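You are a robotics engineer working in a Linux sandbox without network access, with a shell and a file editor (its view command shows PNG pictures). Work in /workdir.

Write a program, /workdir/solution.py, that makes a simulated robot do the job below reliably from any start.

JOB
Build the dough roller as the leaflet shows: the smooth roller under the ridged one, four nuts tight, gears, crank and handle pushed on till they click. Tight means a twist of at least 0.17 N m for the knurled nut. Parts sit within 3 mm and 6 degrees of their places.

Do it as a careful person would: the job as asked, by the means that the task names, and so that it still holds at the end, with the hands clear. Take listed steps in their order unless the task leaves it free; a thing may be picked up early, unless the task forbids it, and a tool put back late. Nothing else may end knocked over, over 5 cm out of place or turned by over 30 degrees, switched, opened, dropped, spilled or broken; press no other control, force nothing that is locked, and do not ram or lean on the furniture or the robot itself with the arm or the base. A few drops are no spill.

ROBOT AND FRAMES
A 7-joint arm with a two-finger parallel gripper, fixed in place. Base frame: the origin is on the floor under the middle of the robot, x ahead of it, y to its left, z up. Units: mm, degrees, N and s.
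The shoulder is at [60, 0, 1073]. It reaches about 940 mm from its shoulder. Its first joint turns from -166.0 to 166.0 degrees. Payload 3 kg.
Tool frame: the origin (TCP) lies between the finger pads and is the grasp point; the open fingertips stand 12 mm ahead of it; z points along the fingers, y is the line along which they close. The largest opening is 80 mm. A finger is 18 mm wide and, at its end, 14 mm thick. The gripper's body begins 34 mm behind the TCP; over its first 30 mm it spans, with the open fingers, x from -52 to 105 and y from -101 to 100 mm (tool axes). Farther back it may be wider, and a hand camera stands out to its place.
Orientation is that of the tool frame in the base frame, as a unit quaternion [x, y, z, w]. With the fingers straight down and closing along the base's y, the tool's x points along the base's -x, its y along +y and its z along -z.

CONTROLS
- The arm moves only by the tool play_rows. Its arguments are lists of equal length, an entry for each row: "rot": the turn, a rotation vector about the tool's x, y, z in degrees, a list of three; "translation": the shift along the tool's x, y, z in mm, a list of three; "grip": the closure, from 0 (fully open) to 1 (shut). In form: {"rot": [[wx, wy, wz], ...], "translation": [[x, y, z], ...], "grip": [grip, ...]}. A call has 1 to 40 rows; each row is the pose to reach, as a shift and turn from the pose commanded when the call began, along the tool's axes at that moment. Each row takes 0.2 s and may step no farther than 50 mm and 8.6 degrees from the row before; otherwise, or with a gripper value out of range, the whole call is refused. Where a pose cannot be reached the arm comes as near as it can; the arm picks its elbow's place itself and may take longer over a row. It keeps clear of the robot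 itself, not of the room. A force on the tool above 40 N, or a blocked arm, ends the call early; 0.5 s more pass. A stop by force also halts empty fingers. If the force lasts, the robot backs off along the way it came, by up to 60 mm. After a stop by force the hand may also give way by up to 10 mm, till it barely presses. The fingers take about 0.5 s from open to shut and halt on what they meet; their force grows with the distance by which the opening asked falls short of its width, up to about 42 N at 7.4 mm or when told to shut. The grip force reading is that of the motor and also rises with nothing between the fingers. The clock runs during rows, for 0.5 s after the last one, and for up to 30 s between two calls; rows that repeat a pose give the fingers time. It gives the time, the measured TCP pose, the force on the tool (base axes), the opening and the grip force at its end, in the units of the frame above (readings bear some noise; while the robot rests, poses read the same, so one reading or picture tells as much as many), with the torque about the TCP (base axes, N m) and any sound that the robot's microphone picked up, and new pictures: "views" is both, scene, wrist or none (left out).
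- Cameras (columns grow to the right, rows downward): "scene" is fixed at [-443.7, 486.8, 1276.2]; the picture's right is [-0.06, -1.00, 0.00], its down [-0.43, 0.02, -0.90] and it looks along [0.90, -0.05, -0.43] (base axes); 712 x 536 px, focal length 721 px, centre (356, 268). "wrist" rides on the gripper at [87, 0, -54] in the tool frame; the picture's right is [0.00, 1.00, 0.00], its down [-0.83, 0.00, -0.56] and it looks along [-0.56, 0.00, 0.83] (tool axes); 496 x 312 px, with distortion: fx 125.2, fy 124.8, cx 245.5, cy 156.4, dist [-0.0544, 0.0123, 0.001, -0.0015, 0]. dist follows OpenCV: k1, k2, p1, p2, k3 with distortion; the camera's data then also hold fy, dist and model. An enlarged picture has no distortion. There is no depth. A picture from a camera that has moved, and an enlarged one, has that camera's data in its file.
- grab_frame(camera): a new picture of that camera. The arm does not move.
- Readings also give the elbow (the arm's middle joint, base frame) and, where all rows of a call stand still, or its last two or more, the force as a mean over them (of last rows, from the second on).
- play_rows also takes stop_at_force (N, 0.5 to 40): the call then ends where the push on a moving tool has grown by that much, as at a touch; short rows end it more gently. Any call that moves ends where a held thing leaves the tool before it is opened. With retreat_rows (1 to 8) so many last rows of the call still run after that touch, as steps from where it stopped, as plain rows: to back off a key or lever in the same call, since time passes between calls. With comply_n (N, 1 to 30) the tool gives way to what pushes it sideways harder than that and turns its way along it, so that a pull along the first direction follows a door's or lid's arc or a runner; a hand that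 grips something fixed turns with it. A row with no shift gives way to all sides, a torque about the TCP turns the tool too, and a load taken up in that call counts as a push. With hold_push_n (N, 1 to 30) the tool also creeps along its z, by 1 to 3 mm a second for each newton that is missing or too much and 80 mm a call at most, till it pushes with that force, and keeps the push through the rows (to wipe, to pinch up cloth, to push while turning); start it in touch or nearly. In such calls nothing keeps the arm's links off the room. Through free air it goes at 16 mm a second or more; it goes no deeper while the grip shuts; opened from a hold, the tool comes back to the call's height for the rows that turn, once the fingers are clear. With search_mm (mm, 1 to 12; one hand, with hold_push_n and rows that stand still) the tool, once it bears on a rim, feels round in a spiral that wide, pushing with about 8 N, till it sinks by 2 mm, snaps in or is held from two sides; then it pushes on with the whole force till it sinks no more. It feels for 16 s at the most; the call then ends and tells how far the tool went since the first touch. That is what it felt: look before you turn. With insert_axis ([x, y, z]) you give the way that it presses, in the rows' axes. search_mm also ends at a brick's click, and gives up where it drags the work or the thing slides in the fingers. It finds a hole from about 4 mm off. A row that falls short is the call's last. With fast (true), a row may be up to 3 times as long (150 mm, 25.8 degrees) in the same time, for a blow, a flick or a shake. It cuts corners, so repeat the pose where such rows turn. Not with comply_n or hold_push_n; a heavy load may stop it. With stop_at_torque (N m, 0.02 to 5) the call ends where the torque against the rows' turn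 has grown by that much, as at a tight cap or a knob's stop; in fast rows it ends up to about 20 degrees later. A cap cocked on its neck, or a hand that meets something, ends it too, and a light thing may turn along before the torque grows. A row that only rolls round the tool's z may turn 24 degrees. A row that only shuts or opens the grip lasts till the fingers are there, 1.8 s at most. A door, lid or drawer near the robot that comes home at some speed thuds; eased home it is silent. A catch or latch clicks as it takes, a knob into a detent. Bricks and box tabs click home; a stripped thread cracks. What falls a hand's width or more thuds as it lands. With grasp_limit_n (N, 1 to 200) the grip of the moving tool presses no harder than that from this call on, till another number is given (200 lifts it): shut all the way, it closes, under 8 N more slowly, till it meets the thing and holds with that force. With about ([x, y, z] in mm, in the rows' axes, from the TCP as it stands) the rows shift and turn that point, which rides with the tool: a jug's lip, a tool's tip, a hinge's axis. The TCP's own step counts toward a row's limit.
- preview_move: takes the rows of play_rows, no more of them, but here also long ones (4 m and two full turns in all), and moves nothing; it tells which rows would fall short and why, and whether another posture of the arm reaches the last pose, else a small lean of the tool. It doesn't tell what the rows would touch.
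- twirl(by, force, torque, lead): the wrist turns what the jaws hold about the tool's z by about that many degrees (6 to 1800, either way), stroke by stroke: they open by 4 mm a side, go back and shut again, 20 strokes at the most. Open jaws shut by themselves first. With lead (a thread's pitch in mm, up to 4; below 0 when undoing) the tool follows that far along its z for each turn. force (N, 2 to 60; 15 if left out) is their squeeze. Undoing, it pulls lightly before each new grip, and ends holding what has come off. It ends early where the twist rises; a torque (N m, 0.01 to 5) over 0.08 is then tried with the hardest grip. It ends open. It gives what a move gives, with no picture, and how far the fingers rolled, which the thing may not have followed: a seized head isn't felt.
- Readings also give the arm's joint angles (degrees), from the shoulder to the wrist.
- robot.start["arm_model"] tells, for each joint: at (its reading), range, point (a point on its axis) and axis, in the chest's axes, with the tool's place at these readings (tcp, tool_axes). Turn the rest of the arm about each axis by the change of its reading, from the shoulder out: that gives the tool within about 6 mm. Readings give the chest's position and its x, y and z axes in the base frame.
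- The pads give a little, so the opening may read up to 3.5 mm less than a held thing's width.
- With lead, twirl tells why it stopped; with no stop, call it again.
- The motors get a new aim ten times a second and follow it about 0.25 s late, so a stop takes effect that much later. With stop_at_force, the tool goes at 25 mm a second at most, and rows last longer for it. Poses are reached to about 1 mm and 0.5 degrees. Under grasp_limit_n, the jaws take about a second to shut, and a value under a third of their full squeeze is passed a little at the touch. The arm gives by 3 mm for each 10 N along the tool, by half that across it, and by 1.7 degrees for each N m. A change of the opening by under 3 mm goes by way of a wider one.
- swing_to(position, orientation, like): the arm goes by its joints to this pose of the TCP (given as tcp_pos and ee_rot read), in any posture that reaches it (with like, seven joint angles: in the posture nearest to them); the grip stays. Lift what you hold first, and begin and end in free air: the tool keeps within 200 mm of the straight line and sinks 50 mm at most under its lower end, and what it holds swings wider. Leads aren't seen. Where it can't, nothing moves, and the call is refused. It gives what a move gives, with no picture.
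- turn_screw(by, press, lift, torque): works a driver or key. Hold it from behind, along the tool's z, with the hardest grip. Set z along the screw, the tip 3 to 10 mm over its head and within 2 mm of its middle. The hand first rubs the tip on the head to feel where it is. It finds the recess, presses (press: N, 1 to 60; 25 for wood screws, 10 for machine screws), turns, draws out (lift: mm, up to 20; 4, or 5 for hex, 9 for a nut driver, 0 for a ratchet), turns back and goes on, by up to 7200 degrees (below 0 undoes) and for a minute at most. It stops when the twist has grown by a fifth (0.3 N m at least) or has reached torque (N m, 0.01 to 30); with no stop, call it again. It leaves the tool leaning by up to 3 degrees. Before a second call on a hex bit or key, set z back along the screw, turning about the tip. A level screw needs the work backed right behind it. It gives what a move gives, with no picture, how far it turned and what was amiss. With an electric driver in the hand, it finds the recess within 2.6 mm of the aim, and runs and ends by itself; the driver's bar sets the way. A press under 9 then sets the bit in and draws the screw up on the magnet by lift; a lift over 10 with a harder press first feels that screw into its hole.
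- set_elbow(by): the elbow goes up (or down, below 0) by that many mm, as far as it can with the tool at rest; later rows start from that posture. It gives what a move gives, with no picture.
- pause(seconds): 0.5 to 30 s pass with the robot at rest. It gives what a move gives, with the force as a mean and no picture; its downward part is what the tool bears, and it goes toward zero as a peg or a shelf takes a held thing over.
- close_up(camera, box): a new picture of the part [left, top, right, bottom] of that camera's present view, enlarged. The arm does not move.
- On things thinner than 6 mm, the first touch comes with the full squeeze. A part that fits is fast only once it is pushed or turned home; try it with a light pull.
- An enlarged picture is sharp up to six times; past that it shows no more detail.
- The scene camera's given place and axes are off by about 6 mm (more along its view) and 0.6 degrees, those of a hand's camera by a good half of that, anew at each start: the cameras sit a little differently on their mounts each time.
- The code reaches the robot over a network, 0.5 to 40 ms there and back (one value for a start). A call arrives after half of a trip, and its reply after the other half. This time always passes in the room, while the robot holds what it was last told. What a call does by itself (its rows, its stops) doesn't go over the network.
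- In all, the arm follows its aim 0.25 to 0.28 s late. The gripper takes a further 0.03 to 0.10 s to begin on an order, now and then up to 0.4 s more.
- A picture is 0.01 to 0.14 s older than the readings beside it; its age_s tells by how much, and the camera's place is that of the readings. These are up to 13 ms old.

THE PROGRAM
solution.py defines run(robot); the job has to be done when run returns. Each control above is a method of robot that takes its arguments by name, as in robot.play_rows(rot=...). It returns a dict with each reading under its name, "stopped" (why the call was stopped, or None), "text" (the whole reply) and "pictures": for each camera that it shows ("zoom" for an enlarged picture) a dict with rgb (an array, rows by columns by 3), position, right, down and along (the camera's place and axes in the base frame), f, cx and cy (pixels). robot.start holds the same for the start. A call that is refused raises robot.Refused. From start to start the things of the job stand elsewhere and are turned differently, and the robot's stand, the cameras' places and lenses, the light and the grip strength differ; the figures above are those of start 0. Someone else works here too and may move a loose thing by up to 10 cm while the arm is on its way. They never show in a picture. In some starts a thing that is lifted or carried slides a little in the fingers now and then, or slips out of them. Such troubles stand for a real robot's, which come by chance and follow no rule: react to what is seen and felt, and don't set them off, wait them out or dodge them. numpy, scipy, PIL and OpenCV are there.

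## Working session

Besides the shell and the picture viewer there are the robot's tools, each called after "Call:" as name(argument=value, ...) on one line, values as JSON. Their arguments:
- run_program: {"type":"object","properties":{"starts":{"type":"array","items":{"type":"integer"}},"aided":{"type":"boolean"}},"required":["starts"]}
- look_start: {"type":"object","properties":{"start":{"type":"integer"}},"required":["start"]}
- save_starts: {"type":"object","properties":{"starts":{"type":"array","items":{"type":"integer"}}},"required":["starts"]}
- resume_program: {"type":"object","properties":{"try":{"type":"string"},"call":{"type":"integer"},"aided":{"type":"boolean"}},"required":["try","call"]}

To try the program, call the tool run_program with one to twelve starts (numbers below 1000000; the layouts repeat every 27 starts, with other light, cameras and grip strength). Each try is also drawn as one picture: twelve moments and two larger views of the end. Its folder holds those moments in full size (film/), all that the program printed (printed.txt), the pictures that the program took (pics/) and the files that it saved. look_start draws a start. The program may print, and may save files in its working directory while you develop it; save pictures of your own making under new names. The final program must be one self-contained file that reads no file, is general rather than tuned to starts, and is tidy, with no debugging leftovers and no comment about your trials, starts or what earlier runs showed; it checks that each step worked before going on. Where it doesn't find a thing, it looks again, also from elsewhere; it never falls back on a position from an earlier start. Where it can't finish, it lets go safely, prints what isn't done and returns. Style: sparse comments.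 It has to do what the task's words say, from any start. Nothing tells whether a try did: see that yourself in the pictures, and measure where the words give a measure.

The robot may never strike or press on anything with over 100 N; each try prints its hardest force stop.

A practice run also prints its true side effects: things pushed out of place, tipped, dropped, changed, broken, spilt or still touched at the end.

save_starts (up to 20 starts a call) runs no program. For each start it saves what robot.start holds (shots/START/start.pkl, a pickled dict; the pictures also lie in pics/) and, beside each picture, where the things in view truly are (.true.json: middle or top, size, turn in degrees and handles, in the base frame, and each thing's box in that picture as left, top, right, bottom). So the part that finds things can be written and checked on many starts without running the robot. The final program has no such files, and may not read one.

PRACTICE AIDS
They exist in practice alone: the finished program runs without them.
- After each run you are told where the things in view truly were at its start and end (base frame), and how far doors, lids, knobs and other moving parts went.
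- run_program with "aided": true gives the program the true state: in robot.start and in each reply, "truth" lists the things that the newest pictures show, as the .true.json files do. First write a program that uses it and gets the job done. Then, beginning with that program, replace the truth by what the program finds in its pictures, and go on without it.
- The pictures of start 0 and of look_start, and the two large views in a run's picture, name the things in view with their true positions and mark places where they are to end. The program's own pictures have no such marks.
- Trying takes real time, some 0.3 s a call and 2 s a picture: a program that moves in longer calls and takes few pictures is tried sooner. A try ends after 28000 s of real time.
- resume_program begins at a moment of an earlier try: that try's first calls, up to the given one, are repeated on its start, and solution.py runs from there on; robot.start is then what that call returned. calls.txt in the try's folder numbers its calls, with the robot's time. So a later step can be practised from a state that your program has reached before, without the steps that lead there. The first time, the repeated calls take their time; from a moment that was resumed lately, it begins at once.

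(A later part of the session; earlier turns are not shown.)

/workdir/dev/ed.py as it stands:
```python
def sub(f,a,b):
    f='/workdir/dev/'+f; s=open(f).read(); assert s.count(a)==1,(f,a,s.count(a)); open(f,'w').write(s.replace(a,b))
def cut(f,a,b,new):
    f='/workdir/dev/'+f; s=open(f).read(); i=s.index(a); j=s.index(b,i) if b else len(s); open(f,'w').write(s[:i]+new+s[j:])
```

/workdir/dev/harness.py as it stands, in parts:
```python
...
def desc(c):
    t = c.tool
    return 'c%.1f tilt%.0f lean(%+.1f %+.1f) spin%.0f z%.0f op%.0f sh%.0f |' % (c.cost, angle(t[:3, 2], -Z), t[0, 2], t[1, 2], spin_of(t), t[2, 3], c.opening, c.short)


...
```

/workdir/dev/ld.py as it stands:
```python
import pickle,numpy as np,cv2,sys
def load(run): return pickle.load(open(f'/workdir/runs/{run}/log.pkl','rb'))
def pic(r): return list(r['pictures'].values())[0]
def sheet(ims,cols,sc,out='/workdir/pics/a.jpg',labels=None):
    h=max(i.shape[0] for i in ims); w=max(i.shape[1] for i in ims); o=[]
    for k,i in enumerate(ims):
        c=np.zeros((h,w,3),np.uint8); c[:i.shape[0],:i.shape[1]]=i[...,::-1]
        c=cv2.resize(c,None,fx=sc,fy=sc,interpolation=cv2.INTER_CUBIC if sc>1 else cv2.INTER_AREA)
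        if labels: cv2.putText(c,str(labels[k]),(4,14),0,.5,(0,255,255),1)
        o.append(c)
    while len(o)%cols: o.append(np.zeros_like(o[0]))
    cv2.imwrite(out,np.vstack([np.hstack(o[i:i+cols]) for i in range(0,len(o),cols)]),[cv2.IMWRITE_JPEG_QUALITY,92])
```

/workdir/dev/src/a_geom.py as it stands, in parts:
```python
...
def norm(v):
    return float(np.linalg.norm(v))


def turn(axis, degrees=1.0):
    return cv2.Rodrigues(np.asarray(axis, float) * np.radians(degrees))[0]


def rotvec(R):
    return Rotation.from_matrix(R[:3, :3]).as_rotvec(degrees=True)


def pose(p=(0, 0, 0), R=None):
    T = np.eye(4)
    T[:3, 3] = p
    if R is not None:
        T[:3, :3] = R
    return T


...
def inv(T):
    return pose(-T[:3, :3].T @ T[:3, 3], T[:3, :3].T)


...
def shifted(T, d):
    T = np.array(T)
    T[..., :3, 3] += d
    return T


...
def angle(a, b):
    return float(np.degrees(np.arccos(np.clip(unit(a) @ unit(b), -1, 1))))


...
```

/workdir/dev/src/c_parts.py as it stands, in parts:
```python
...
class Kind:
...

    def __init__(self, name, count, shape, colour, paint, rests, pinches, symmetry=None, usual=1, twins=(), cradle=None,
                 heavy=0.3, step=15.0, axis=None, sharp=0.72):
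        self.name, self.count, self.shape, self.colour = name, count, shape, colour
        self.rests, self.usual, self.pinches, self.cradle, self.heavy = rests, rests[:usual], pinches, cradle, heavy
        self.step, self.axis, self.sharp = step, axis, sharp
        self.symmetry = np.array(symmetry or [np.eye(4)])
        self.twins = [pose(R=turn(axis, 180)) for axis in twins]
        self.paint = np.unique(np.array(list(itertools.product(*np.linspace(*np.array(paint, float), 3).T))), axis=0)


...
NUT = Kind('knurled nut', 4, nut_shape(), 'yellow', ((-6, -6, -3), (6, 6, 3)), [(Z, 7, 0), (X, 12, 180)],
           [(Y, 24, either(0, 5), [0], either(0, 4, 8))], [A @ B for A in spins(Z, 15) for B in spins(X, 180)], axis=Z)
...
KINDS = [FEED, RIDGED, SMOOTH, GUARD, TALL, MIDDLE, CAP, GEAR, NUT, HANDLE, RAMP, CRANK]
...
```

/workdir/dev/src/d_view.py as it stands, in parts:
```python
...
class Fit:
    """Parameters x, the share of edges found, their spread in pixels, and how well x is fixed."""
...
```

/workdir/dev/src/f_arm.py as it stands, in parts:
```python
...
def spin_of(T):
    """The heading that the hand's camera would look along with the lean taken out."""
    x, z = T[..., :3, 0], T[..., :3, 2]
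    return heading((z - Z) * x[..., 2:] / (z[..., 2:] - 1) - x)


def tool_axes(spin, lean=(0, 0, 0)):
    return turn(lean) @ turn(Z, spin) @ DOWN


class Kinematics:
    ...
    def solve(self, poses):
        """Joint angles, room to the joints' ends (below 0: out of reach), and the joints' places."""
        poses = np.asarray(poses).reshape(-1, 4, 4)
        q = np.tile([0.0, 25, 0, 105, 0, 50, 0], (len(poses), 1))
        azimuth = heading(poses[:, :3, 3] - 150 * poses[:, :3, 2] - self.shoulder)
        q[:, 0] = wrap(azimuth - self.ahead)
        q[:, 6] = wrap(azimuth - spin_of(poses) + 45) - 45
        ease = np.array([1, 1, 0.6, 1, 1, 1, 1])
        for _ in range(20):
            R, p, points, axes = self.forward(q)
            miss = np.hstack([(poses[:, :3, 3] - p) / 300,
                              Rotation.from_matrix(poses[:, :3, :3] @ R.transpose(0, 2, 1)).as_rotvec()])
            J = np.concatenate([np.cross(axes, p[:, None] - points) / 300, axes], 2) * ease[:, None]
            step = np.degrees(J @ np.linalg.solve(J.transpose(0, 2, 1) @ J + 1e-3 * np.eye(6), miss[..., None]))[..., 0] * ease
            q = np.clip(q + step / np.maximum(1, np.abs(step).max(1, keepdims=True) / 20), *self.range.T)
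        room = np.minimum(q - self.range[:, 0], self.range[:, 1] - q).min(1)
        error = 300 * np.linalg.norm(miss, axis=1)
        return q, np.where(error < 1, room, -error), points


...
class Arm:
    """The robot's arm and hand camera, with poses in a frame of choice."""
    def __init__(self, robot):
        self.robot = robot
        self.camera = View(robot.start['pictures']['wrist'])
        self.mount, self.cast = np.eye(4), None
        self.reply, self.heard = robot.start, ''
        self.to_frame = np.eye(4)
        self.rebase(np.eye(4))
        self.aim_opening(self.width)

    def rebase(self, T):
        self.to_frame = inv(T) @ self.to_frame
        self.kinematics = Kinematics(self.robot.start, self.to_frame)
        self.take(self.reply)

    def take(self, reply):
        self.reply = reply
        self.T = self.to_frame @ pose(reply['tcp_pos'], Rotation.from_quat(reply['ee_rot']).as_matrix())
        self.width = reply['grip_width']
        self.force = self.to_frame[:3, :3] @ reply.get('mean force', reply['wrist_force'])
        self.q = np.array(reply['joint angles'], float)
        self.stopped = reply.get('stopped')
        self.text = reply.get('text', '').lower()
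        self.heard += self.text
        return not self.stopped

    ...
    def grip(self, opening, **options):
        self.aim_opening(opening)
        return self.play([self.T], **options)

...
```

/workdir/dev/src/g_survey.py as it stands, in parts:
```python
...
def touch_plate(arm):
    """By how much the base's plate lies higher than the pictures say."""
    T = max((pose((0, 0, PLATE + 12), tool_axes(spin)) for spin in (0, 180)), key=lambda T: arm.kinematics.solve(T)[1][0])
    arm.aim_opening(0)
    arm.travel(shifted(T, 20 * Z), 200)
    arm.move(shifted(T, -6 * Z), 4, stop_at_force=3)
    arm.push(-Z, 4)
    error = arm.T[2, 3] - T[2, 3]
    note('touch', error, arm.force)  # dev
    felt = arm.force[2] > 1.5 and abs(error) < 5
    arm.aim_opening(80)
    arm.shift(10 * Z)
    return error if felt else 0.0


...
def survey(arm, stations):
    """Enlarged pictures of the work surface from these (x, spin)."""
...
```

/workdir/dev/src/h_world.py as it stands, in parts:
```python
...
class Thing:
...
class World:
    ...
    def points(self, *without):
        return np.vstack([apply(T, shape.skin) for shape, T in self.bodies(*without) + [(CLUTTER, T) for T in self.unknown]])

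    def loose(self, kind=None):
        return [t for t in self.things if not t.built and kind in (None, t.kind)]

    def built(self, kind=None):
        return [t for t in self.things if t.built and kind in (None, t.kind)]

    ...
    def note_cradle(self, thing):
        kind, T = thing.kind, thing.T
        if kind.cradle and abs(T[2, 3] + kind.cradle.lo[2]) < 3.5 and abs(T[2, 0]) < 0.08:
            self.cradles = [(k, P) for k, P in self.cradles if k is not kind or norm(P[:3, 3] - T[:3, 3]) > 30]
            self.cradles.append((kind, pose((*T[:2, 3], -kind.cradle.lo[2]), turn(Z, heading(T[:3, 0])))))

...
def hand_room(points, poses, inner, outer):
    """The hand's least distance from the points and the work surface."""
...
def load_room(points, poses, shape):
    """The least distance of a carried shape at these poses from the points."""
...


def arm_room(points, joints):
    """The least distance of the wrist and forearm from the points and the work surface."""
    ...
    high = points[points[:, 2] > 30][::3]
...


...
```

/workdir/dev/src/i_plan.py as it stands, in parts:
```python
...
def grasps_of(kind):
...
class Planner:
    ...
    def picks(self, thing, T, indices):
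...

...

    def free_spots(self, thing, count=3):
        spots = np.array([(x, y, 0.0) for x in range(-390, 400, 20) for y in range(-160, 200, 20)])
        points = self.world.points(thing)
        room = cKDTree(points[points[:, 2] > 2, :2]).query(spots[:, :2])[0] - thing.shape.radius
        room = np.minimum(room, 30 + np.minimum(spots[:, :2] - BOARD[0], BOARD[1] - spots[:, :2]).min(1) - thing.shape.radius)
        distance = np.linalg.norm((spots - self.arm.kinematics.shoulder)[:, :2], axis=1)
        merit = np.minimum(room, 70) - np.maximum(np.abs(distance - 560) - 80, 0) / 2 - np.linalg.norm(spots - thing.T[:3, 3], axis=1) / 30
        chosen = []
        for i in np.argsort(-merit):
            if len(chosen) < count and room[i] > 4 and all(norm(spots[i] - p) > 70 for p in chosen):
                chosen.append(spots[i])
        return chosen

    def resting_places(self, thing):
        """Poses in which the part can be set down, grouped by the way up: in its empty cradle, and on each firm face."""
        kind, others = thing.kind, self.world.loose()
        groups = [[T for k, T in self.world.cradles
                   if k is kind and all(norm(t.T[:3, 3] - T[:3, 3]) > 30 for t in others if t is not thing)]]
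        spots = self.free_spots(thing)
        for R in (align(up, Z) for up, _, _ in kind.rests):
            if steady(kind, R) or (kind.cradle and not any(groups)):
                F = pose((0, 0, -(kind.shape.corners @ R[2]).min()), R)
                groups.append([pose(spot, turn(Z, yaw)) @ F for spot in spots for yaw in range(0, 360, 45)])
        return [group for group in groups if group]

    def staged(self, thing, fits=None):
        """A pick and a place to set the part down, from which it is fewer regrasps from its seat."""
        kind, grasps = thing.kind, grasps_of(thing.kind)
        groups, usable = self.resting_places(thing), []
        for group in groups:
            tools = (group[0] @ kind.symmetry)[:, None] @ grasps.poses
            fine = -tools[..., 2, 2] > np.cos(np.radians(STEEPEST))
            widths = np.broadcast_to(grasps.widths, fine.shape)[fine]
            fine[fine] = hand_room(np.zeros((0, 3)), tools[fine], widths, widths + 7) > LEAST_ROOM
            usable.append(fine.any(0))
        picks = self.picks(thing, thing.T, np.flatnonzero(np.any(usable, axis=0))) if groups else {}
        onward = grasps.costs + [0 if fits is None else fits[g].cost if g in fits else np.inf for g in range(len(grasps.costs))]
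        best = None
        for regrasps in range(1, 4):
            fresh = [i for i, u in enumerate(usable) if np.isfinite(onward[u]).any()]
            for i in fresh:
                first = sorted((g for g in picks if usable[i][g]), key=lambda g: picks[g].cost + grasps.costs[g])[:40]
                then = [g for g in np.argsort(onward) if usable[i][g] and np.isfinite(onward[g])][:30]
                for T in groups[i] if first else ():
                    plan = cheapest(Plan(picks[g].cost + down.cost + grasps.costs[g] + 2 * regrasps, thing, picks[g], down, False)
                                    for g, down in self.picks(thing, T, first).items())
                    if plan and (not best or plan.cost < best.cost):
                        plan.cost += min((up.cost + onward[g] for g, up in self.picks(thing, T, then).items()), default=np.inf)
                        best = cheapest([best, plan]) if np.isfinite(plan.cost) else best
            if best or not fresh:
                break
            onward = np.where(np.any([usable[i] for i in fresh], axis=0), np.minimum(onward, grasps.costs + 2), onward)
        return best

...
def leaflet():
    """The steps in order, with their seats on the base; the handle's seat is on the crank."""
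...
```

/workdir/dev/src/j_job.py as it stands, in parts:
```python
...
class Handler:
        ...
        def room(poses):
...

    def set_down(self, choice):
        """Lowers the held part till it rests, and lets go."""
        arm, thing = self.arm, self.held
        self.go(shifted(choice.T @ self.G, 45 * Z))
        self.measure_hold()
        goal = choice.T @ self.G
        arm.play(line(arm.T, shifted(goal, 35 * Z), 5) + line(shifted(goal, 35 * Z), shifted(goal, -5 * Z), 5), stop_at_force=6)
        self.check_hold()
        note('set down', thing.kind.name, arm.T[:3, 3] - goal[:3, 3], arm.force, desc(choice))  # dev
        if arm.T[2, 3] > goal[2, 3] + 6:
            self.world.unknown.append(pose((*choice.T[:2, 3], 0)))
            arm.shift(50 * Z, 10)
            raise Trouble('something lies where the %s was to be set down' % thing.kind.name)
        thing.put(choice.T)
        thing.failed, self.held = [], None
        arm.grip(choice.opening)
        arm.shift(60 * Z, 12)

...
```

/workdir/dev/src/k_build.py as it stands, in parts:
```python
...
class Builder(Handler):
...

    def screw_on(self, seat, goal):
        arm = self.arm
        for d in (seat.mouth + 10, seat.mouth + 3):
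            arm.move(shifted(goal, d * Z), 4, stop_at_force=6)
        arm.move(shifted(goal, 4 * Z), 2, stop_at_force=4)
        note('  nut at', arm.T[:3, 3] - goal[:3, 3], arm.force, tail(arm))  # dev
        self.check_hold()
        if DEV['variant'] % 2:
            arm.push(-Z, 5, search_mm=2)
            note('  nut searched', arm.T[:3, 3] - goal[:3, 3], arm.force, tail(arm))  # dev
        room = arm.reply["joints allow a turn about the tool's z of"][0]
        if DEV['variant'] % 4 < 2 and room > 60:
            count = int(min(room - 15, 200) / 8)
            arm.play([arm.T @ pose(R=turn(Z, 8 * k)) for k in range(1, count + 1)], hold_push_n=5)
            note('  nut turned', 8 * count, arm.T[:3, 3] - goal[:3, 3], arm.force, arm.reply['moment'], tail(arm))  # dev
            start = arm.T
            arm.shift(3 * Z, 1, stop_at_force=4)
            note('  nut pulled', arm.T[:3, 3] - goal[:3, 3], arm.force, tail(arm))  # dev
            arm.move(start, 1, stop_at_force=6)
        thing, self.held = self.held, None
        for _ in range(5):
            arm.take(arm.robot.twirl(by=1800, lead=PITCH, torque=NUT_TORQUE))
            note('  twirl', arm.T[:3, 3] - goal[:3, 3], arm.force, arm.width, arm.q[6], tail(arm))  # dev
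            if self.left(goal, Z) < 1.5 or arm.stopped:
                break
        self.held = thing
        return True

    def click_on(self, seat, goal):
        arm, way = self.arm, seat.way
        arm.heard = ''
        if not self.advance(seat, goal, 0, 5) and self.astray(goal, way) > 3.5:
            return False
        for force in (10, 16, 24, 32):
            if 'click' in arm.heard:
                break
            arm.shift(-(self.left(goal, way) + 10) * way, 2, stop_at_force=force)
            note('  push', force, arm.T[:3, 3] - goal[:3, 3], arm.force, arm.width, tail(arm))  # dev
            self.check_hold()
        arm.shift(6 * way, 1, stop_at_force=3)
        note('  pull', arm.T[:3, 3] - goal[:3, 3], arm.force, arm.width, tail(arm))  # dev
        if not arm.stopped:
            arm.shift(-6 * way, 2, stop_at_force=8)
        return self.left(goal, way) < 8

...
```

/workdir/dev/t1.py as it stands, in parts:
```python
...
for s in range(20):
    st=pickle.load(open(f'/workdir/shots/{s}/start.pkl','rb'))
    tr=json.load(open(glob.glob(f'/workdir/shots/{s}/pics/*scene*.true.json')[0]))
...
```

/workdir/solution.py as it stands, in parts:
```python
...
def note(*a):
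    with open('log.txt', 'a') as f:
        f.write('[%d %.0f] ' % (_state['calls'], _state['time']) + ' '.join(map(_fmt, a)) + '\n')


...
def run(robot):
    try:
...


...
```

```bash
cd /workdir/dev; cat > mock.py <<'EOF'
import sys,pickle,time,glob,traceback
from lib import *
import lib
G_=vars(lib)
run_name=sys.argv[1]; verbose=len(sys.argv)>2
s=int(run_name.split('start')[-1])
start=pickle.load(open(f'/workdir/shots/{s}/start.pkl','rb'))
things=pickle.load(open(f'/tmp/things_{run_name}.pkl','rb'))
d=pickle.load(open(f'/workdir/runs/{run_name}/survey.pkl','rb')); frame=d.get('kit',d.get('frame'))
_state={'calls':0,'time':0.0}
def _fmt(a):
    if isinstance(a,(float,np.floating)): return '%.2f'%a
    if isinstance(a,(tuple,list)): return '('+' '.join(map(_fmt,a))+')'
    return str(a)
def note(*a):
    if verbose or a[0] in('TROUBLE','swing','elbow','COLLIDE','SLOW') or (a[0]=='plan' and not a[2]): print('[%d %.0f]'%(_state['calls'],_state['time']),*map(_fmt,a))
def desc(c):
    t=c.tool
    return 'c%.1f tilt%.0f lean(%+.1f %+.1f) spin%.0f z%.0f op%.0f sh%.0f |'%(c.cost,angle(t[:3,2],-Z),t[0,2],t[1,2],spin_of(t),t[2,3],c.opening,c.short)
G_.update(_state=_state,note=note,desc=desc,show=lambda *a:None,tail=lambda a:'',DEV={'variant':0,'skip':()},dev_steps=lambda s:s)
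class Refused(Exception): pass
class Robot:
    Refused=Refused
    def __init__(s):
        s.start=start; s.T=pose(start['tcp_pos'],Rotation.from_quat(start['ee_rot']).as_matrix()); s.w=80; s.next=0; s.b=None; s.cpu=time.process_time(); s.target=None; s.q=np.array(start['joint angles'])
    def reply(s,stopped=None,text=''):
        _state['calls']+=1
        dt=time.process_time()-s.cpu
        if dt>8: note('SLOW',dt)
        _state['time']+=min(dt,30)
        a=s.b.arm; q,room,_=a.kinematics.solve(a.to_frame@s.T); s.q=q[0]
        if room[0]<0: note('COLLIDE','out of reach',room[0],(a.to_frame@s.T)[:3,3])
        s.cpu=time.process_time()
        return {'tcp_pos':s.T[:3,3].tolist(),'ee_rot':Rotation.from_matrix(s.T[:3,:3]).as_quat().tolist(),'grip_width':s.w,'wrist_force':[0,0,0],'moment':[0,0,0],'joint angles':s.q.tolist(),'stopped':stopped,'text':text,"joints allow a turn about the tool's z of":[100,-100]}
    def play_rows(s,rot,translation,grip,**o):
        t0=time.process_time()
        assert 1<=len(rot)<=40
        P=[s.T@pose(t,turn(r)) for r,t in zip(rot,translation)]
        for A,B in zip([s.T]+P,P):
            D=inv(A)@B; rv=rotvec(D)
            if norm(D[:3,3])>50 or (norm(rv)>8.6 and not(norm(rv[:2])<1e-3 and norm(rv)<24)): raise Refused('row %s %s'%(D[:3,3],rv))
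        b=s.b; a=b.arm
        w=max(80*(1-grip[-1]),s.next if grip[-1]==1 else 0)
        if b.world.things:
            K=np.array([a.to_frame@T for T in P]); pts=b.world.points(b.held,s.target)
            r=hand_room(pts,K,w,w).min()
            if r<0.3: note('COLLIDE','hand',r,K[-1][:3,3],[f.name for f in traceback.extract_stack()[-7:-1]])
            if b.held and not any(f.name in('advance','screw_on','click_on','pick','set_down') for f in traceback.extract_stack()):
                r=load_room(pts,K@inv(b.G),b.held.shape).min()
                if r<2: note('COLLIDE','load',b.held.kind.name,r,K[-1][:3,3],[f.name for f in traceback.extract_stack()[-7:-1]])
        s.w=w; _state['time']+=0.5+0.2*len(P)
        s.T=P[-1]; stopped=None; text=''
        if b.held and 'stop_at_force' in o and s.stop is not None:
            goal,way=s.stop; left=((a.to_frame@s.T)[:3,3]-goal[:3,3])@way
            if left<0: s.T=inv(a.to_frame)@shifted(a.to_frame@s.T,-left*way); stopped='force'; text='click' if o['stop_at_force']>12 else ''
        s.cpu+=time.process_time()-t0
        return s.reply(stopped,text)
    stop=None
    def twirl(s,**k):
        a=s.b.arm; T=a.to_frame@s.T; T[2,3]=max(T[2,3]-5,s.stop[0][2,3]); s.T=inv(a.to_frame)@T; _state['time']+=40
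        return s.reply(text='the twist rose')
    def pause(s,**k): return s.reply()
    def close_up(s,**k):
        _state['calls']+=1; return {'pictures':{'zoom':start['pictures']['wrist']}}
    def grab_frame(s,**k): return {'pictures':{'wrist':start['pictures']['wrist']}}
R=Robot()
def calibrate(arm): arm.rebase(frame)
def update(world,views,spots,heights=(0,-10),thorough=False):
    if not world.things:
        for n,T in things:
            world.things.append(Thing([k for k in KINDS if k.name==n][0],T)); world.note_cradle(world.things[-1])
def best_fit(terms,loose,*a,**k):
    for v,sh,f in terms: f(np.zeros(len(loose)))
    return Fit(np.zeros(len(loose)),0.9,0.3,100,np.zeros(len(loose)))
G_.update(calibrate=calibrate,update=update,best_fit=best_fit,colour_score=lambda *a:[1.0],right_way_round=lambda v,k,T,t=0:T)
def wrap_method(cls,name,before,after=None):
    f=getattr(cls,name)
    def g(self,*a,**k):
        before(self,*a)
        try: return f(self,*a,**k)
        finally:
            if after: after()
    setattr(cls,name,g)
def b1(self,thing,choice): R.next=choice.width-0.7; R.target=thing
wrap_method(Handler,'pick',b1)
def b2(self,seat,goal,*a): R.stop=(goal,seat.way)
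def a2(): R.stop=None
wrap_method(Builder,'screw_on',b2,a2); wrap_method(Builder,'click_on',b2,a2)
wrap_method(Builder,'__init__',lambda self,r:setattr(R,'b',self))
t=time.time(); lib.run(R); print(run_name,'calls',_state['calls'],'time %.0f'%_state['time'],'real %.0f'%(time.time()-t),'built',len(R.b.world.built()))
EOF
timeout 550 python mock.py 007_start0 v 2>&1 | grep -v -E '\] (go|look|hold|base now|at grasp|gripped|  before|released|placed|  at)' | cut -c1-200 | tail -90
```

```text
[350 716] set down gear [ 0. -0. -5.] [0. 0. 0.] c0.3 tilt11 lean(+0.1 -0.1) spin-180 z26 op56 sh0 |
[352 719] plan gear False 41.00 [7. 0. 6.] c0.3 tilt11 lean(+0.1 -0.1) spin-180 z26 op56 sh0 | c0.3 tilt11 lean(+0.1 -0.1) spin-180 z26 op56 sh0 |
[354 727] plan gear False 41.00 [7. 0. 6.] c0.3 tilt11 lean(+0.1 -0.1) spin-180 z27 op56 sh0 | c0.3 tilt11 lean(+0.1 -0.1) spin-180 z26 op56 sh0 |
[362 746] set down gear [ 0. -0. -5.] [0. 0. 0.] c0.3 tilt11 lean(+0.1 -0.1) spin-180 z26 op56 sh0 |
[364 749] TROUBLE no grasp of the knurled nut suits its place
[364 749] plan gear False 41.00 [7. 0. 6.] c0.3 tilt11 lean(+0.1 -0.1) spin-180 z26 op56 sh0 | c0.3 tilt11 lean(+0.1 -0.1) spin-180 z26 op56 sh0 |
[366 757] plan gear False 41.00 [7. 0. 6.] c0.3 tilt11 lean(+0.1 -0.1) spin-180 z27 op56 sh0 | c0.3 tilt11 lean(+0.1 -0.1) spin-180 z26 op56 sh0 |
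[374 776] set down gear [ 0. -0. -5.] [0. 0. 0.] c0.3 tilt11 lean(+0.1 -0.1) spin-180 z26 op56 sh0 |
[376 779] plan gear False 41.00 [7. 0. 6.] c0.3 tilt11 lean(+0.1 -0.1) spin-180 z26 op56 sh0 | c0.3 tilt11 lean(+0.1 -0.1) spin-180 z26 op56 sh0 |
[378 787] plan gear False 41.00 [7. 0. 6.] c0.3 tilt11 lean(+0.1 -0.1) spin-180 z27 op56 sh0 | c0.3 tilt11 lean(+0.1 -0.1) spin-180 z26 op56 sh0 |
[386 805] set down gear [ 0. -0. -5.] [0. 0. 0.] c0.3 tilt11 lean(+0.1 -0.1) spin-180 z26 op56 sh0 |
[388 808] plan gear False 41.00 [7. 0. 6.] c0.3 tilt11 lean(+0.1 -0.1) spin-180 z26 op56 sh0 | c0.3 tilt11 lean(+0.1 -0.1) spin-180 z26 op56 sh0 |
[390 815] plan gear False 41.00 [7. 0. 6.] c0.3 tilt11 lean(+0.1 -0.1) spin-180 z27 op56 sh0 | c0.3 tilt11 lean(+0.1 -0.1) spin-180 z26 op56 sh0 |
[398 833] set down gear [ 0. -0. -5.] [0. 0. 0.] c0.3 tilt11 lean(+0.1 -0.1) spin-180 z26 op56 sh0 |
[400 837] plan gear False 41.00 [7. 0. 6.] c0.3 tilt11 lean(+0.1 -0.1) spin-180 z26 op56 sh0 | c0.3 tilt11 lean(+0.1 -0.1) spin-180 z26 op56 sh0 |
[402 844] plan gear False 41.00 [7. 0. 6.] c0.3 tilt11 lean(+0.1 -0.1) spin-180 z27 op56 sh0 | c0.3 tilt11 lean(+0.1 -0.1) spin-180 z26 op56 sh0 |
[410 862] set down gear [ 0. -0. -5.] [0. 0. 0.] c0.3 tilt11 lean(+0.1 -0.1) spin-180 z26 op56 sh0 |
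[412 865] plan gear False 41.00 [7. 0. 6.] c0.3 tilt11 lean(+0.1 -0.1) spin-180 z26 op56 sh0 | c0.3 tilt11 lean(+0.1 -0.1) spin-180 z26 op56 sh0 |
[414 872] plan gear False 41.00 [7. 0. 6.] c0.3 tilt11 lean(+0.1 -0.1) spin-180 z27 op56 sh0 | c0.3 tilt11 lean(+0.1 -0.1) spin-180 z26 op56 sh0 |
[422 891] set down gear [ 0. -0. -5.] [0. 0. 0.] c0.3 tilt11 lean(+0.1 -0.1) spin-180 z26 op56 sh0 |
[424 894] plan gear False 41.00 [7. 0. 6.] c0.3 tilt11 lean(+0.1 -0.1) spin-180 z26 op56 sh0 | c0.3 tilt11 lean(+0.1 -0.1) spin-180 z26 op56 sh0 |
[426 902] plan gear False 41.00 [7. 0. 6.] c0.3 tilt11 lean(+0.1 -0.1) spin-180 z27 op56 sh0 | c0.3 tilt11 lean(+0.1 -0.1) spin-180 z26 op56 sh0 |
[434 919] set down gear [ 0. -0. -5.] [0. 0. 0.] c0.3 tilt11 lean(+0.1 -0.1) spin-180 z26 op56 sh0 |
[436 923] plan gear False 41.00 [7. 0. 6.] c0.3 tilt11 lean(+0.1 -0.1) spin-180 z26 op56 sh0 | c0.3 tilt11 lean(+0.1 -0.1) spin-180 z26 op56 sh0 |
[438 930] plan gear False 41.00 [7. 0. 6.] c0.3 tilt11 lean(+0.1 -0.1) spin-180 z27 op56 sh0 | c0.3 tilt11 lean(+0.1 -0.1) spin-180 z26 op56 sh0 |
[446 947] set down gear [ 0. -0. -5.] [0. 0. 0.] c0.3 tilt11 lean(+0.1 -0.1) spin-180 z26 op56 sh0 |
[448 951] plan gear False 41.00 [7. 0. 6.] c0.3 tilt11 lean(+0.1 -0.1) spin-180 z26 op56 sh0 | c0.3 tilt11 lean(+0.1 -0.1) spin-180 z26 op56 sh0 |
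[450 958] plan gear False 41.00 [7. 0. 6.] c0.3 tilt11 lean(+0.1 -0.1) spin-180 z27 op56 sh0 | c0.3 tilt11 lean(+0.1 -0.1) spin-180 z26 op56 sh0 |
[458 976] set down gear [ 0. -0. -5.] [0. 0. 0.] c0.3 tilt11 lean(+0.1 -0.1) spin-180 z26 op56 sh0 |
[460 979] TROUBLE no grasp of the knurled nut suits its place
[460 979] plan gear False 41.00 [7. 0. 6.] c0.3 tilt11 lean(+0.1 -0.1) spin-180 z26 op56 sh0 | c0.3 tilt11 lean(+0.1 -0.1) spin-180 z26 op56 sh0 |
[462 986] plan gear False 41.00 [7. 0. 6.] c0.3 tilt11 lean(+0.1 -0.1) spin-180 z27 op56 sh0 | c0.3 tilt11 lean(+0.1 -0.1) spin-180 z26 op56 sh0 |
[470 1004] set down gear [ 0. -0. -5.] [0. 0. 0.] c0.3 tilt11 lean(+0.1 -0.1) spin-180 z26 op56 sh0 |
[472 1007] plan gear False 41.00 [7. 0. 6.] c0.3 tilt11 lean(+0.1 -0.1) spin-180 z26 op56 sh0 | c0.3 tilt11 lean(+0.1 -0.1) spin-180 z26 op56 sh0 |
[474 1014] plan gear False 41.00 [7. 0. 6.] c0.3 tilt11 lean(+0.1 -0.1) spin-180 z27 op56 sh0 | c0.3 tilt11 lean(+0.1 -0.1) spin-180 z26 op56 sh0 |
[482 1032] set down gear [ 0. -0. -5.] [0. 0. 0.] c0.3 tilt11 lean(+0.1 -0.1) spin-180 z26 op56 sh0 |
[484 1035] plan gear False 41.00 [7. 0. 6.] c0.3 tilt11 lean(+0.1 -0.1) spin-180 z26 op56 sh0 | c0.3 tilt11 lean(+0.1 -0.1) spin-180 z26 op56 sh0 |
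[486 1042] plan gear False 41.00 [7. 0. 6.] c0.3 tilt11 lean(+0.1 -0.1) spin-180 z27 op56 sh0 | c0.3 tilt11 lean(+0.1 -0.1) spin-180 z26 op56 sh0 |
[494 1060] set down gear [ 0. -0. -5.] [0. 0. 0.] c0.3 tilt11 lean(+0.1 -0.1) spin-180 z26 op56 sh0 |
[496 1063] plan gear False 41.00 [7. 0. 6.] c0.3 tilt11 lean(+0.1 -0.1) spin-180 z26 op56 sh0 | c0.3 tilt11 lean(+0.1 -0.1) spin-180 z26 op56 sh0 |
[498 1070] plan gear False 41.00 [7. 0. 6.] c0.3 tilt11 lean(+0.1 -0.1) spin-180 z27 op56 sh0 | c0.3 tilt11 lean(+0.1 -0.1) spin-180 z26 op56 sh0 |
[506 1088] set down gear [ 0. -0. -5.] [0. 0. 0.] c0.3 tilt11 lean(+0.1 -0.1) spin-180 z26 op56 sh0 |
[508 1091] plan gear False 41.00 [7. 0. 6.] c0.3 tilt11 lean(+0.1 -0.1) spin-180 z26 op56 sh0 | c0.3 tilt11 lean(+0.1 -0.1) spin-180 z26 op56 sh0 |
[510 1099] plan gear False 41.00 [7. 0. 6.] c0.3 tilt11 lean(+0.1 -0.1) spin-180 z27 op56 sh0 | c0.3 tilt11 lean(+0.1 -0.1) spin-180 z26 op56 sh0 |
[518 1117] set down gear [ 0. -0. -5.] [0. 0. 0.] c0.3 tilt11 lean(+0.1 -0.1) spin-180 z26 op56 sh0 |
[520 1120] plan gear False 41.00 [7. 0. 6.] c0.3 tilt11 lean(+0.1 -0.1) spin-180 z26 op56 sh0 | c0.3 tilt11 lean(+0.1 -0.1) spin-180 z26 op56 sh0 |
[522 1128] plan gear False 41.00 [7. 0. 6.] c0.3 tilt11 lean(+0.1 -0.1) spin-180 z27 op56 sh0 | c0.3 tilt11 lean(+0.1 -0.1) spin-180 z26 op56 sh0 |
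[530 1147] set down gear [ 0. -0. -5.] [0. 0. 0.] c0.3 tilt11 lean(+0.1 -0.1) spin-180 z26 op56 sh0 |
[532 1150] plan gear False 41.00 [7. 0. 6.] c0.3 tilt11 lean(+0.1 -0.1) spin-180 z26 op56 sh0 | c0.3 tilt11 lean(+0.1 -0.1) spin-180 z26 op56 sh0 |
[534 1158] plan gear False 41.00 [7. 0. 6.] c0.3 tilt11 lean(+0.1 -0.1) spin-180 z27 op56 sh0 | c0.3 tilt11 lean(+0.1 -0.1) spin-180 z26 op56 sh0 |
[542 1175] set down gear [ 0. -0. -5.] [0. 0. 0.] c0.3 tilt11 lean(+0.1 -0.1) spin-180 z26 op56 sh0 |
[544 1179] plan gear False 41.00 [7. 0. 6.] c0.3 tilt11 lean(+0.1 -0.1) spin-180 z26 op56 sh0 | c0.3 tilt11 lean(+0.1 -0.1) spin-180 z26 op56 sh0 |
[546 1186] plan gear False 41.00 [7. 0. 6.] c0.3 tilt11 lean(+0.1 -0.1) spin-180 z27 op56 sh0 | c0.3 tilt11 lean(+0.1 -0.1) spin-180 z26 op56 sh0 |
[554 1205] set down gear [ 0. -0. -5.] [0. 0. 0.] c0.3 tilt11 lean(+0.1 -0.1) spin-180 z26 op56 sh0 |
[556 1208] TROUBLE no grasp of the knurled nut suits its place
[556 1208] plan gear False 41.00 [7. 0. 6.] c0.3 tilt11 lean(+0.1 -0.1) spin-180 z26 op56 sh0 | c0.3 tilt11 lean(+0.1 -0.1) spin-180 z26 op56 sh0 |
[558 1216] plan gear False 41.00 [7. 0. 6.] c0.3 tilt11 lean(+0.1 -0.1) spin-180 z27 op56 sh0 | c0.3 tilt11 lean(+0.1 -0.1) spin-180 z26 op56 sh0 |
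[566 1235] set down gear [ 0. -0. -5.] [0. 0. 0.] c0.3 tilt11 lean(+0.1 -0.1) spin-180 z26 op56 sh0 |
[568 1238] plan gear False 41.00 [7. 0. 6.] c0.3 tilt11 lean(+0.1 -0.1) spin-180 z26 op56 sh0 | c0.3 tilt11 lean(+0.1 -0.1) spin-180 z26 op56 sh0 |
[570 1246] plan gear False 41.00 [7. 0. 6.] c0.3 tilt11 lean(+0.1 -0.1) spin-180 z27 op56 sh0 | c0.3 tilt11 lean(+0.1 -0.1) spin-180 z26 op56 sh0 |
[578 1264] set down gear [ 0. -0. -5.] [0. 0. 0.] c0.3 tilt11 lean(+0.1 -0.1) spin-180 z26 op56 sh0 |
[580 1267] plan gear False 41.00 [7. 0. 6.] c0.3 tilt11 lean(+0.1 -0.1) spin-180 z26 op56 sh0 | c0.3 tilt11 lean(+0.1 -0.1) spin-180 z26 op56 sh0 |
[582 1275] plan gear False 41.00 [7. 0. 6.] c0.3 tilt11 lean(+0.1 -0.1) spin-180 z27 op56 sh0 | c0.3 tilt11 lean(+0.1 -0.1) spin-180 z26 op56 sh0 |
[590 1293] set down gear [ 0. -0. -5.] [0. 0. 0.] c0.3 tilt11 lean(+0.1 -0.1) spin-180 z26 op56 sh0 |
[592 1296] plan gear False 41.00 [7. 0. 6.] c0.3 tilt11 lean(+0.1 -0.1) spin-180 z26 op56 sh0 | c0.3 tilt11 lean(+0.1 -0.1) spin-180 z26 op56 sh0 |
[594 1303] plan gear False 41.00 [7. 0. 6.] c0.3 tilt11 lean(+0.1 -0.1) spin-180 z27 op56 sh0 | c0.3 tilt11 lean(+0.1 -0.1) spin-180 z26 op56 sh0 |
[602 1321] set down gear [ 0. -0. -5.] [0. 0. 0.] c0.3 tilt11 lean(+0.1 -0.1) spin-180 z26 op56 sh0 |
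[604 1324] plan gear False 41.00 [7. 0. 6.] c0.3 tilt11 lean(+0.1 -0.1) spin-180 z26 op56 sh0 | c0.3 tilt11 lean(+0.1 -0.1) spin-180 z26 op56 sh0 |
[606 1331] plan gear False 41.00 [7. 0. 6.] c0.3 tilt11 lean(+0.1 -0.1) spin-180 z27 op56 sh0 | c0.3 tilt11 lean(+0.1 -0.1) spin-180 z26 op56 sh0 |
[614 1350] set down gear [ 0. -0. -5.] [0. 0. 0.] c0.3 tilt11 lean(+0.1 -0.1) spin-180 z26 op56 sh0 |
[616 1354] plan gear False 41.00 [7. 0. 6.] c0.3 tilt11 lean(+0.1 -0.1) spin-180 z26 op56 sh0 | c0.3 tilt11 lean(+0.1 -0.1) spin-180 z26 op56 sh0 |
[618 1362] plan gear False 41.00 [7. 0. 6.] c0.3 tilt11 lean(+0.1 -0.1) spin-180 z27 op56 sh0 | c0.3 tilt11 lean(+0.1 -0.1) spin-180 z26 op56 sh0 |
[626 1380] set down gear [ 0. -0. -5.] [0. 0. 0.] c0.3 tilt11 lean(+0.1 -0.1) spin-180 z26 op56 sh0 |
[628 1383] plan gear False 41.00 [7. 0. 6.] c0.3 tilt11 lean(+0.1 -0.1) spin-180 z26 op56 sh0 | c0.3 tilt11 lean(+0.1 -0.1) spin-180 z26 op56 sh0 |
[630 1392] plan gear False 41.00 [7. 0. 6.] c0.3 tilt11 lean(+0.1 -0.1) spin-180 z27 op56 sh0 | c0.3 tilt11 lean(+0.1 -0.1) spin-180 z26 op56 sh0 |
[638 1410] set down gear [ 0. -0. -5.] [0. 0. 0.] c0.3 tilt11 lean(+0.1 -0.1) spin-180 z26 op56 sh0 |
[640 1414] plan gear False 41.00 [7. 0. 6.] c0.3 tilt11 lean(+0.1 -0.1) spin-180 z26 op56 sh0 | c0.3 tilt11 lean(+0.1 -0.1) spin-180 z26 op56 sh0 |
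[642 1421] plan gear False 41.00 [7. 0. 6.] c0.3 tilt11 lean(+0.1 -0.1) spin-180 z27 op56 sh0 | c0.3 tilt11 lean(+0.1 -0.1) spin-180 z26 op56 sh0 |
[650 1440] set down gear [ 0. -0. -5.] [0. 0. 0.] c0.3 tilt11 lean(+0.1 -0.1) spin-180 z26 op56 sh0 |
[652 1444] TROUBLE no grasp of the knurled nut suits its place
[652 1444] plan gear False 41.00 [7. 0. 6.] c0.3 tilt11 lean(+0.1 -0.1) spin-180 z26 op56 sh0 | c0.3 tilt11 lean(+0.1 -0.1) spin-180 z26 op56 sh0 |
[654 1451] plan gear False 41.00 [7. 0. 6.] c0.3 tilt11 lean(+0.1 -0.1) spin-180 z27 op56 sh0 | c0.3 tilt11 lean(+0.1 -0.1) spin-180 z26 op56 sh0 |
[662 1471] set down gear [ 0. -0. -5.] [0. 0. 0.] c0.3 tilt11 lean(+0.1 -0.1) spin-180 z26 op56 sh0 |
[664 1474] plan gear False 41.00 [7. 0. 6.] c0.3 tilt11 lean(+0.1 -0.1) spin-180 z26 op56 sh0 | c0.3 tilt11 lean(+0.1 -0.1) spin-180 z26 op56 sh0 |
[666 1482] plan gear False 41.00 [7. 0. 6.] c0.3 tilt11 lean(+0.1 -0.1) spin-180 z27 op56 sh0 | c0.3 tilt11 lean(+0.1 -0.1) spin-180 z26 op56 sh0 |
[674 1500] set down gear [ 0. -0. -5.] [0. 0. 0.] c0.3 tilt11 lean(+0.1 -0.1) spin-180 z26 op56 sh0 |
[676 1504] plan gear False 41.00 [7. 0. 6.] c0.3 tilt11 lean(+0.1 -0.1) spin-180 z26 op56 sh0 | c0.3 tilt11 lean(+0.1 -0.1) spin-180 z26 op56 sh0 |
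[678 1511] plan gear False 41.00 [7. 0. 6.] c0.3 tilt11 lean(+0.1 -0.1) spin-180 z27 op56 sh0 | c0.3 tilt11 lean(+0.1 -0.1) spin-180 z26 op56 sh0 |
[686 1529] set down gear [ 0. -0. -5.] [0. 0. 0.] c0.3 tilt11 lean(+0.1 -0.1) spin-180 z26 op56 sh0 |
[688 1532] plan gear False 41.00 [7. 0. 6.] c0.3 tilt11 lean(+0.1 -0.1) spin-180 z26 op56 sh0 | c0.3 tilt11 lean(+0.1 -0.1) spin-180 z26 op56 sh0 |
```

```bash
cd /workdir/dev; cat > /tmp/e.py <<'EOF'
import sys; sys.path.insert(0,'/workdir/dev')
from ed import *
sub('src/i_plan.py','''    def resting_places(self, thing):
        """Poses in which the part can be set down, grouped by the way up: in its empty cradle, and on each firm face."""
        kind, others = thing.kind, self.world.loose()
        groups = [[T for k, T in self.world.cradles
                   if k is kind and all(norm(t.T[:3, 3] - T[:3, 3]) > 30 for t in others if t is not thing)]]
        spots = self.free_spots(thing)
''','''    def resting_places(self, thing, away=False):
        """Poses in which the part can be set down, grouped by the way up: in its empty cradle, and on each firm face."""
        kind, others = thing.kind, self.world.loose()
        groups = [[T for k, T in self.world.cradles
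                   if k is kind and all(norm(t.T[:3, 3] - T[:3, 3]) > 30 for t in others if away or t is not thing)]]
        spots = self.free_spots(thing, away)
''')
sub('src/i_plan.py','''    def free_spots(self, thing, count=3):
        spots = np.array([(x, y, 0.0) for x in range(-390, 400, 20) for y in range(-160, 200, 20)])
        points = self.world.points(thing)
''','''    def free_spots(self, thing, away, count=3):
        spots = np.array([(x, y, 0.0) for x in range(-390, 400, 20) for y in range(-160, 200, 20)])
        points = self.world.points(None if away else thing)
''')
sub('src/i_plan.py',"groups, usable = self.resting_places(thing), []","groups, usable = self.resting_places(thing, fits is None), []")
EOF
python /tmp/e.py
cat > t6.py <<'EOF'
from lib import *
things=pickle.load(open('/tmp/things_007_start0.pkl','rb'))
for n,T in things: print(n,T[:3,3],T[2,:3])
EOF
python t6.py
timeout 500 python mock.py 007_start0 2>&1 | cut -c1-170 | head -30
```

```text
feed block [-473.62   17.88   32.43] [-0.12 -0.08  0.99]
ridged roller [ 224.58 -159.77   22.17] [ 0.   -0.02  1.  ]
smooth roller [ -20.74 -159.65   22.29] [0.01 0.01 1.  ]
guard plate [-290.33  -24.9     7.2 ] [-0.    0.02  1.  ]
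tall block [-499.64 -128.9    15.77] [-0.01 -0.    1.  ]
tall block [-149.03    6.21   27.87] [0. 0. 1.]
middle block [-120.23 -109.85   21.59] [0.01 0.   1.  ]
middle block [-295.37 -185.87   22.26] [ 0.01 -0.    1.  ]
cap block [143.84 -38.94  12.08] [0.01 0.   1.  ]
cap block [-333.08  106.03   12.41] [ 0.   -0.01  1.  ]
gear [276.06 -57.81  20.19] [-0.02 -0.19  0.98]
gear [275.96  17.08  20.48] [ 0.03 -0.07  1.  ]
knurled nut [ 357.21 -193.64    7.25] [-0.13 -0.04  0.99]
knurled nut [244.78  23.83   6.88] [-0.04 -0.03  1.  ]
knurled nut [-32.15 123.79   7.26] [-0.04 -0.08  1.  ]
knurled nut [ 355.63 -152.46    6.81] [-0.07 -0.06  1.  ]
crank handle [369.25 -93.74  11.53] [-0.09  0.2   0.98]
outlet ramp [-224.71  123.25   25.39] [ 0.   -0.04  1.  ]
roller crank [335.19  10.27  18.39] [0.   0.02 1.  ]
[222 361] plan knurled nut False 24.00 [5. 0. 8.] c1.7 tilt8 lean(-0.1 -0.0) spin-150 z16 op39 sh0 | c1.3 tilt0 lean(+0.0 +0.0) spin180 z15 op39 sh0 |
[245 440] plan knurled nut False 24.00 [5. 0. 8.] c1.8 tilt6 lean(-0.1 -0.0) spin-165 z15 op39 sh0 | c1.3 tilt0 lean(+0.0 +0.0) spin150 z15 op39 sh0 |
[267 520] plan gear False 41.00 [7. 0. 6.] c0.3 tilt15 lean(+0.2 -0.1) spin-179 z27 op56 sh0 | c0.1 tilt15 lean(+0.2 -0.2) spin135 z27 op56 sh0 |
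[268 523] SLOW 32.08
[270 555] plan gear False 41.00 [7. 0. 6.] c0.3 tilt11 lean(+0.1 -0.1) spin-180 z27 op56 sh0 | c0.0 tilt8 lean(+0.1 -0.0) spin180 z27 op56 sh0 |
[271 557] SLOW 24.77
[281 602] plan knurled nut False 24.00 [5. 0. 8.] c1.8 tilt3 lean(-0.0 -0.0) spin-150 z15 op39 sh0 | c1.3 tilt0 lean(+0.0 +0.0) spin180 z15 op39 sh0 |
[304 681] TROUBLE the knurled nut cannot be grasped as it seems to lie
[351 727] TROUBLE the knurled nut was not found
[389 761] TROUBLE the knurled nut was not found
[427 796] TROUBLE the knurled nut was not found
[465 830] TROUBLE the knurled nut was not found
[503 864] TROUBLE the knurled nut was not found
Stopped: the knurled nut was not found. Not done: knurled nut, gear, gear, roller crank, crank handle.
007_start0 calls 504 time 865 real 117 built 14
```

```bash
cd /workdir/dev; cat > t7.py <<'EOF'
from lib import *
import pickle,time
start=pickle.load(open('/workdir/shots/0/start.pkl','rb'))
d=pickle.load(open('/workdir/runs/007_start0/survey.pkl','rb')); frame=d.get('kit',d.get('frame'))
class R: pass
R.start=start
arm=Arm(R); arm.rebase(frame); w=World(); P=Planner(arm,w)
print('shoulder',arm.kinematics.shoulder)
for k,s in leaflet()[:14]:
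    t=Thing(k,s.poses[0]); t.built=True; w.things.append(t)
n=Thing(NUT,pose((-32.15,123.79,7))); w.things.append(n)
g=grasps_of(NUT); print(len(g.poses))
p=P.picks(n,n.T,range(len(g.poses)))
for i,c in p.items(): print(i,c.G[:3,3],c.G[:3,2],c.cost,spin_of(c.tool),c.opening)
pts=w.points(n)
for spin in range(0,360,15):
    T=pose((-32.15,123.79,15),tool_axes(spin)); q,r,j=arm.kinematics.solve(T)
    print(spin,hand_room(pts,T[None],24,31),r,arm_room(pts,j),q[0].round())
EOF
python t7.py | cut -c1-150 | head -50
```

```text
shoulder [-107.42 -669.59  322.49]
178
0 [-19.69] [8.44] [-6.74] [40. 77.  0. 38.  0. 64. 85.]
15 [-19.87] [8.32] [-6.72] [40. 77.  0. 38.  0. 65. 70.]
30 [-19.76] [8.17] [-6.67] [40. 77.  0. 38.  0. 65. 55.]
45 [-19.73] [7.99] [-6.62] [40. 77.  0. 38.  0. 65. 40.]
60 [-11.16] [7.8] [-6.57] [40. 77.  0. 38.  0. 65. 25.]
75 [-14.87] [7.6] [-6.51] [40. 78.  0. 38.  0. 65. 10.]
90 [-10.21] [7.42] [-6.45] [40. 78.  0. 37.  0. 65. -5.]
105 [-9.86] [7.27] [-6.4] [ 40.  78.   0.  37.   0.  65. -20.]
120 [-19.34] [7.15] [-6.35] [ 40.  78.   0.  37.   0.  65. -35.]
135 [-19.81] [7.08] [-6.32] [ 40.  78.   0.  37.   0.  65. -50.]
150 [-19.52] [7.07] [-6.3] [ 40.  78.   0.  37.   0.  65. -65.]
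165 [-18.71] [7.11] [-6.3] [ 40.  78.   0.  37.   0.  65. -80.]
180 [-19.69] [7.19] [-6.31] [ 40.  78.   0.  37.   0.  65. -95.]
195 [-19.87] [7.33] [-6.34] [  40.   78.    0.   37.    0.   65. -110.]
210 [-19.76] [7.49] [-6.38] [  40.   78.    0.   37.    0.   65. -125.]
225 [-19.73] [7.68] [-6.43] [  40.   77.    0.   38.    0.   65. -140.]
240 [-13.01] [7.88] [-6.49] [  40.   77.    0.   38.    0.   65. -155.]
255 [-1.66] [8.06] [-6.55] [  40.   77.    0.   38.    0.   65. -170.]
270 [0.79] [8.23] [-6.61] [  40.   77.    0.   38.    0.   65. -185.]
285 [-9.86] [8.38] [-6.66] [  40.   77.    0.   38.    0.   65. -200.]
300 [-19.34] [-22.87] [-7.37] [  37.   77.    7.   38.   -8.   65. -209.]
315 [-19.81] [-38.04] [-5.77] [ 44.  78. -12.  38.  13.  65. 119.]
330 [-19.52] [4.42] [-6.76] [ 40.  77.   0.  39.   0.  64. 115.]
345 [-18.71] [8.52] [-6.76] [ 40.  77.   0.  39.   0.  64. 100.]
```

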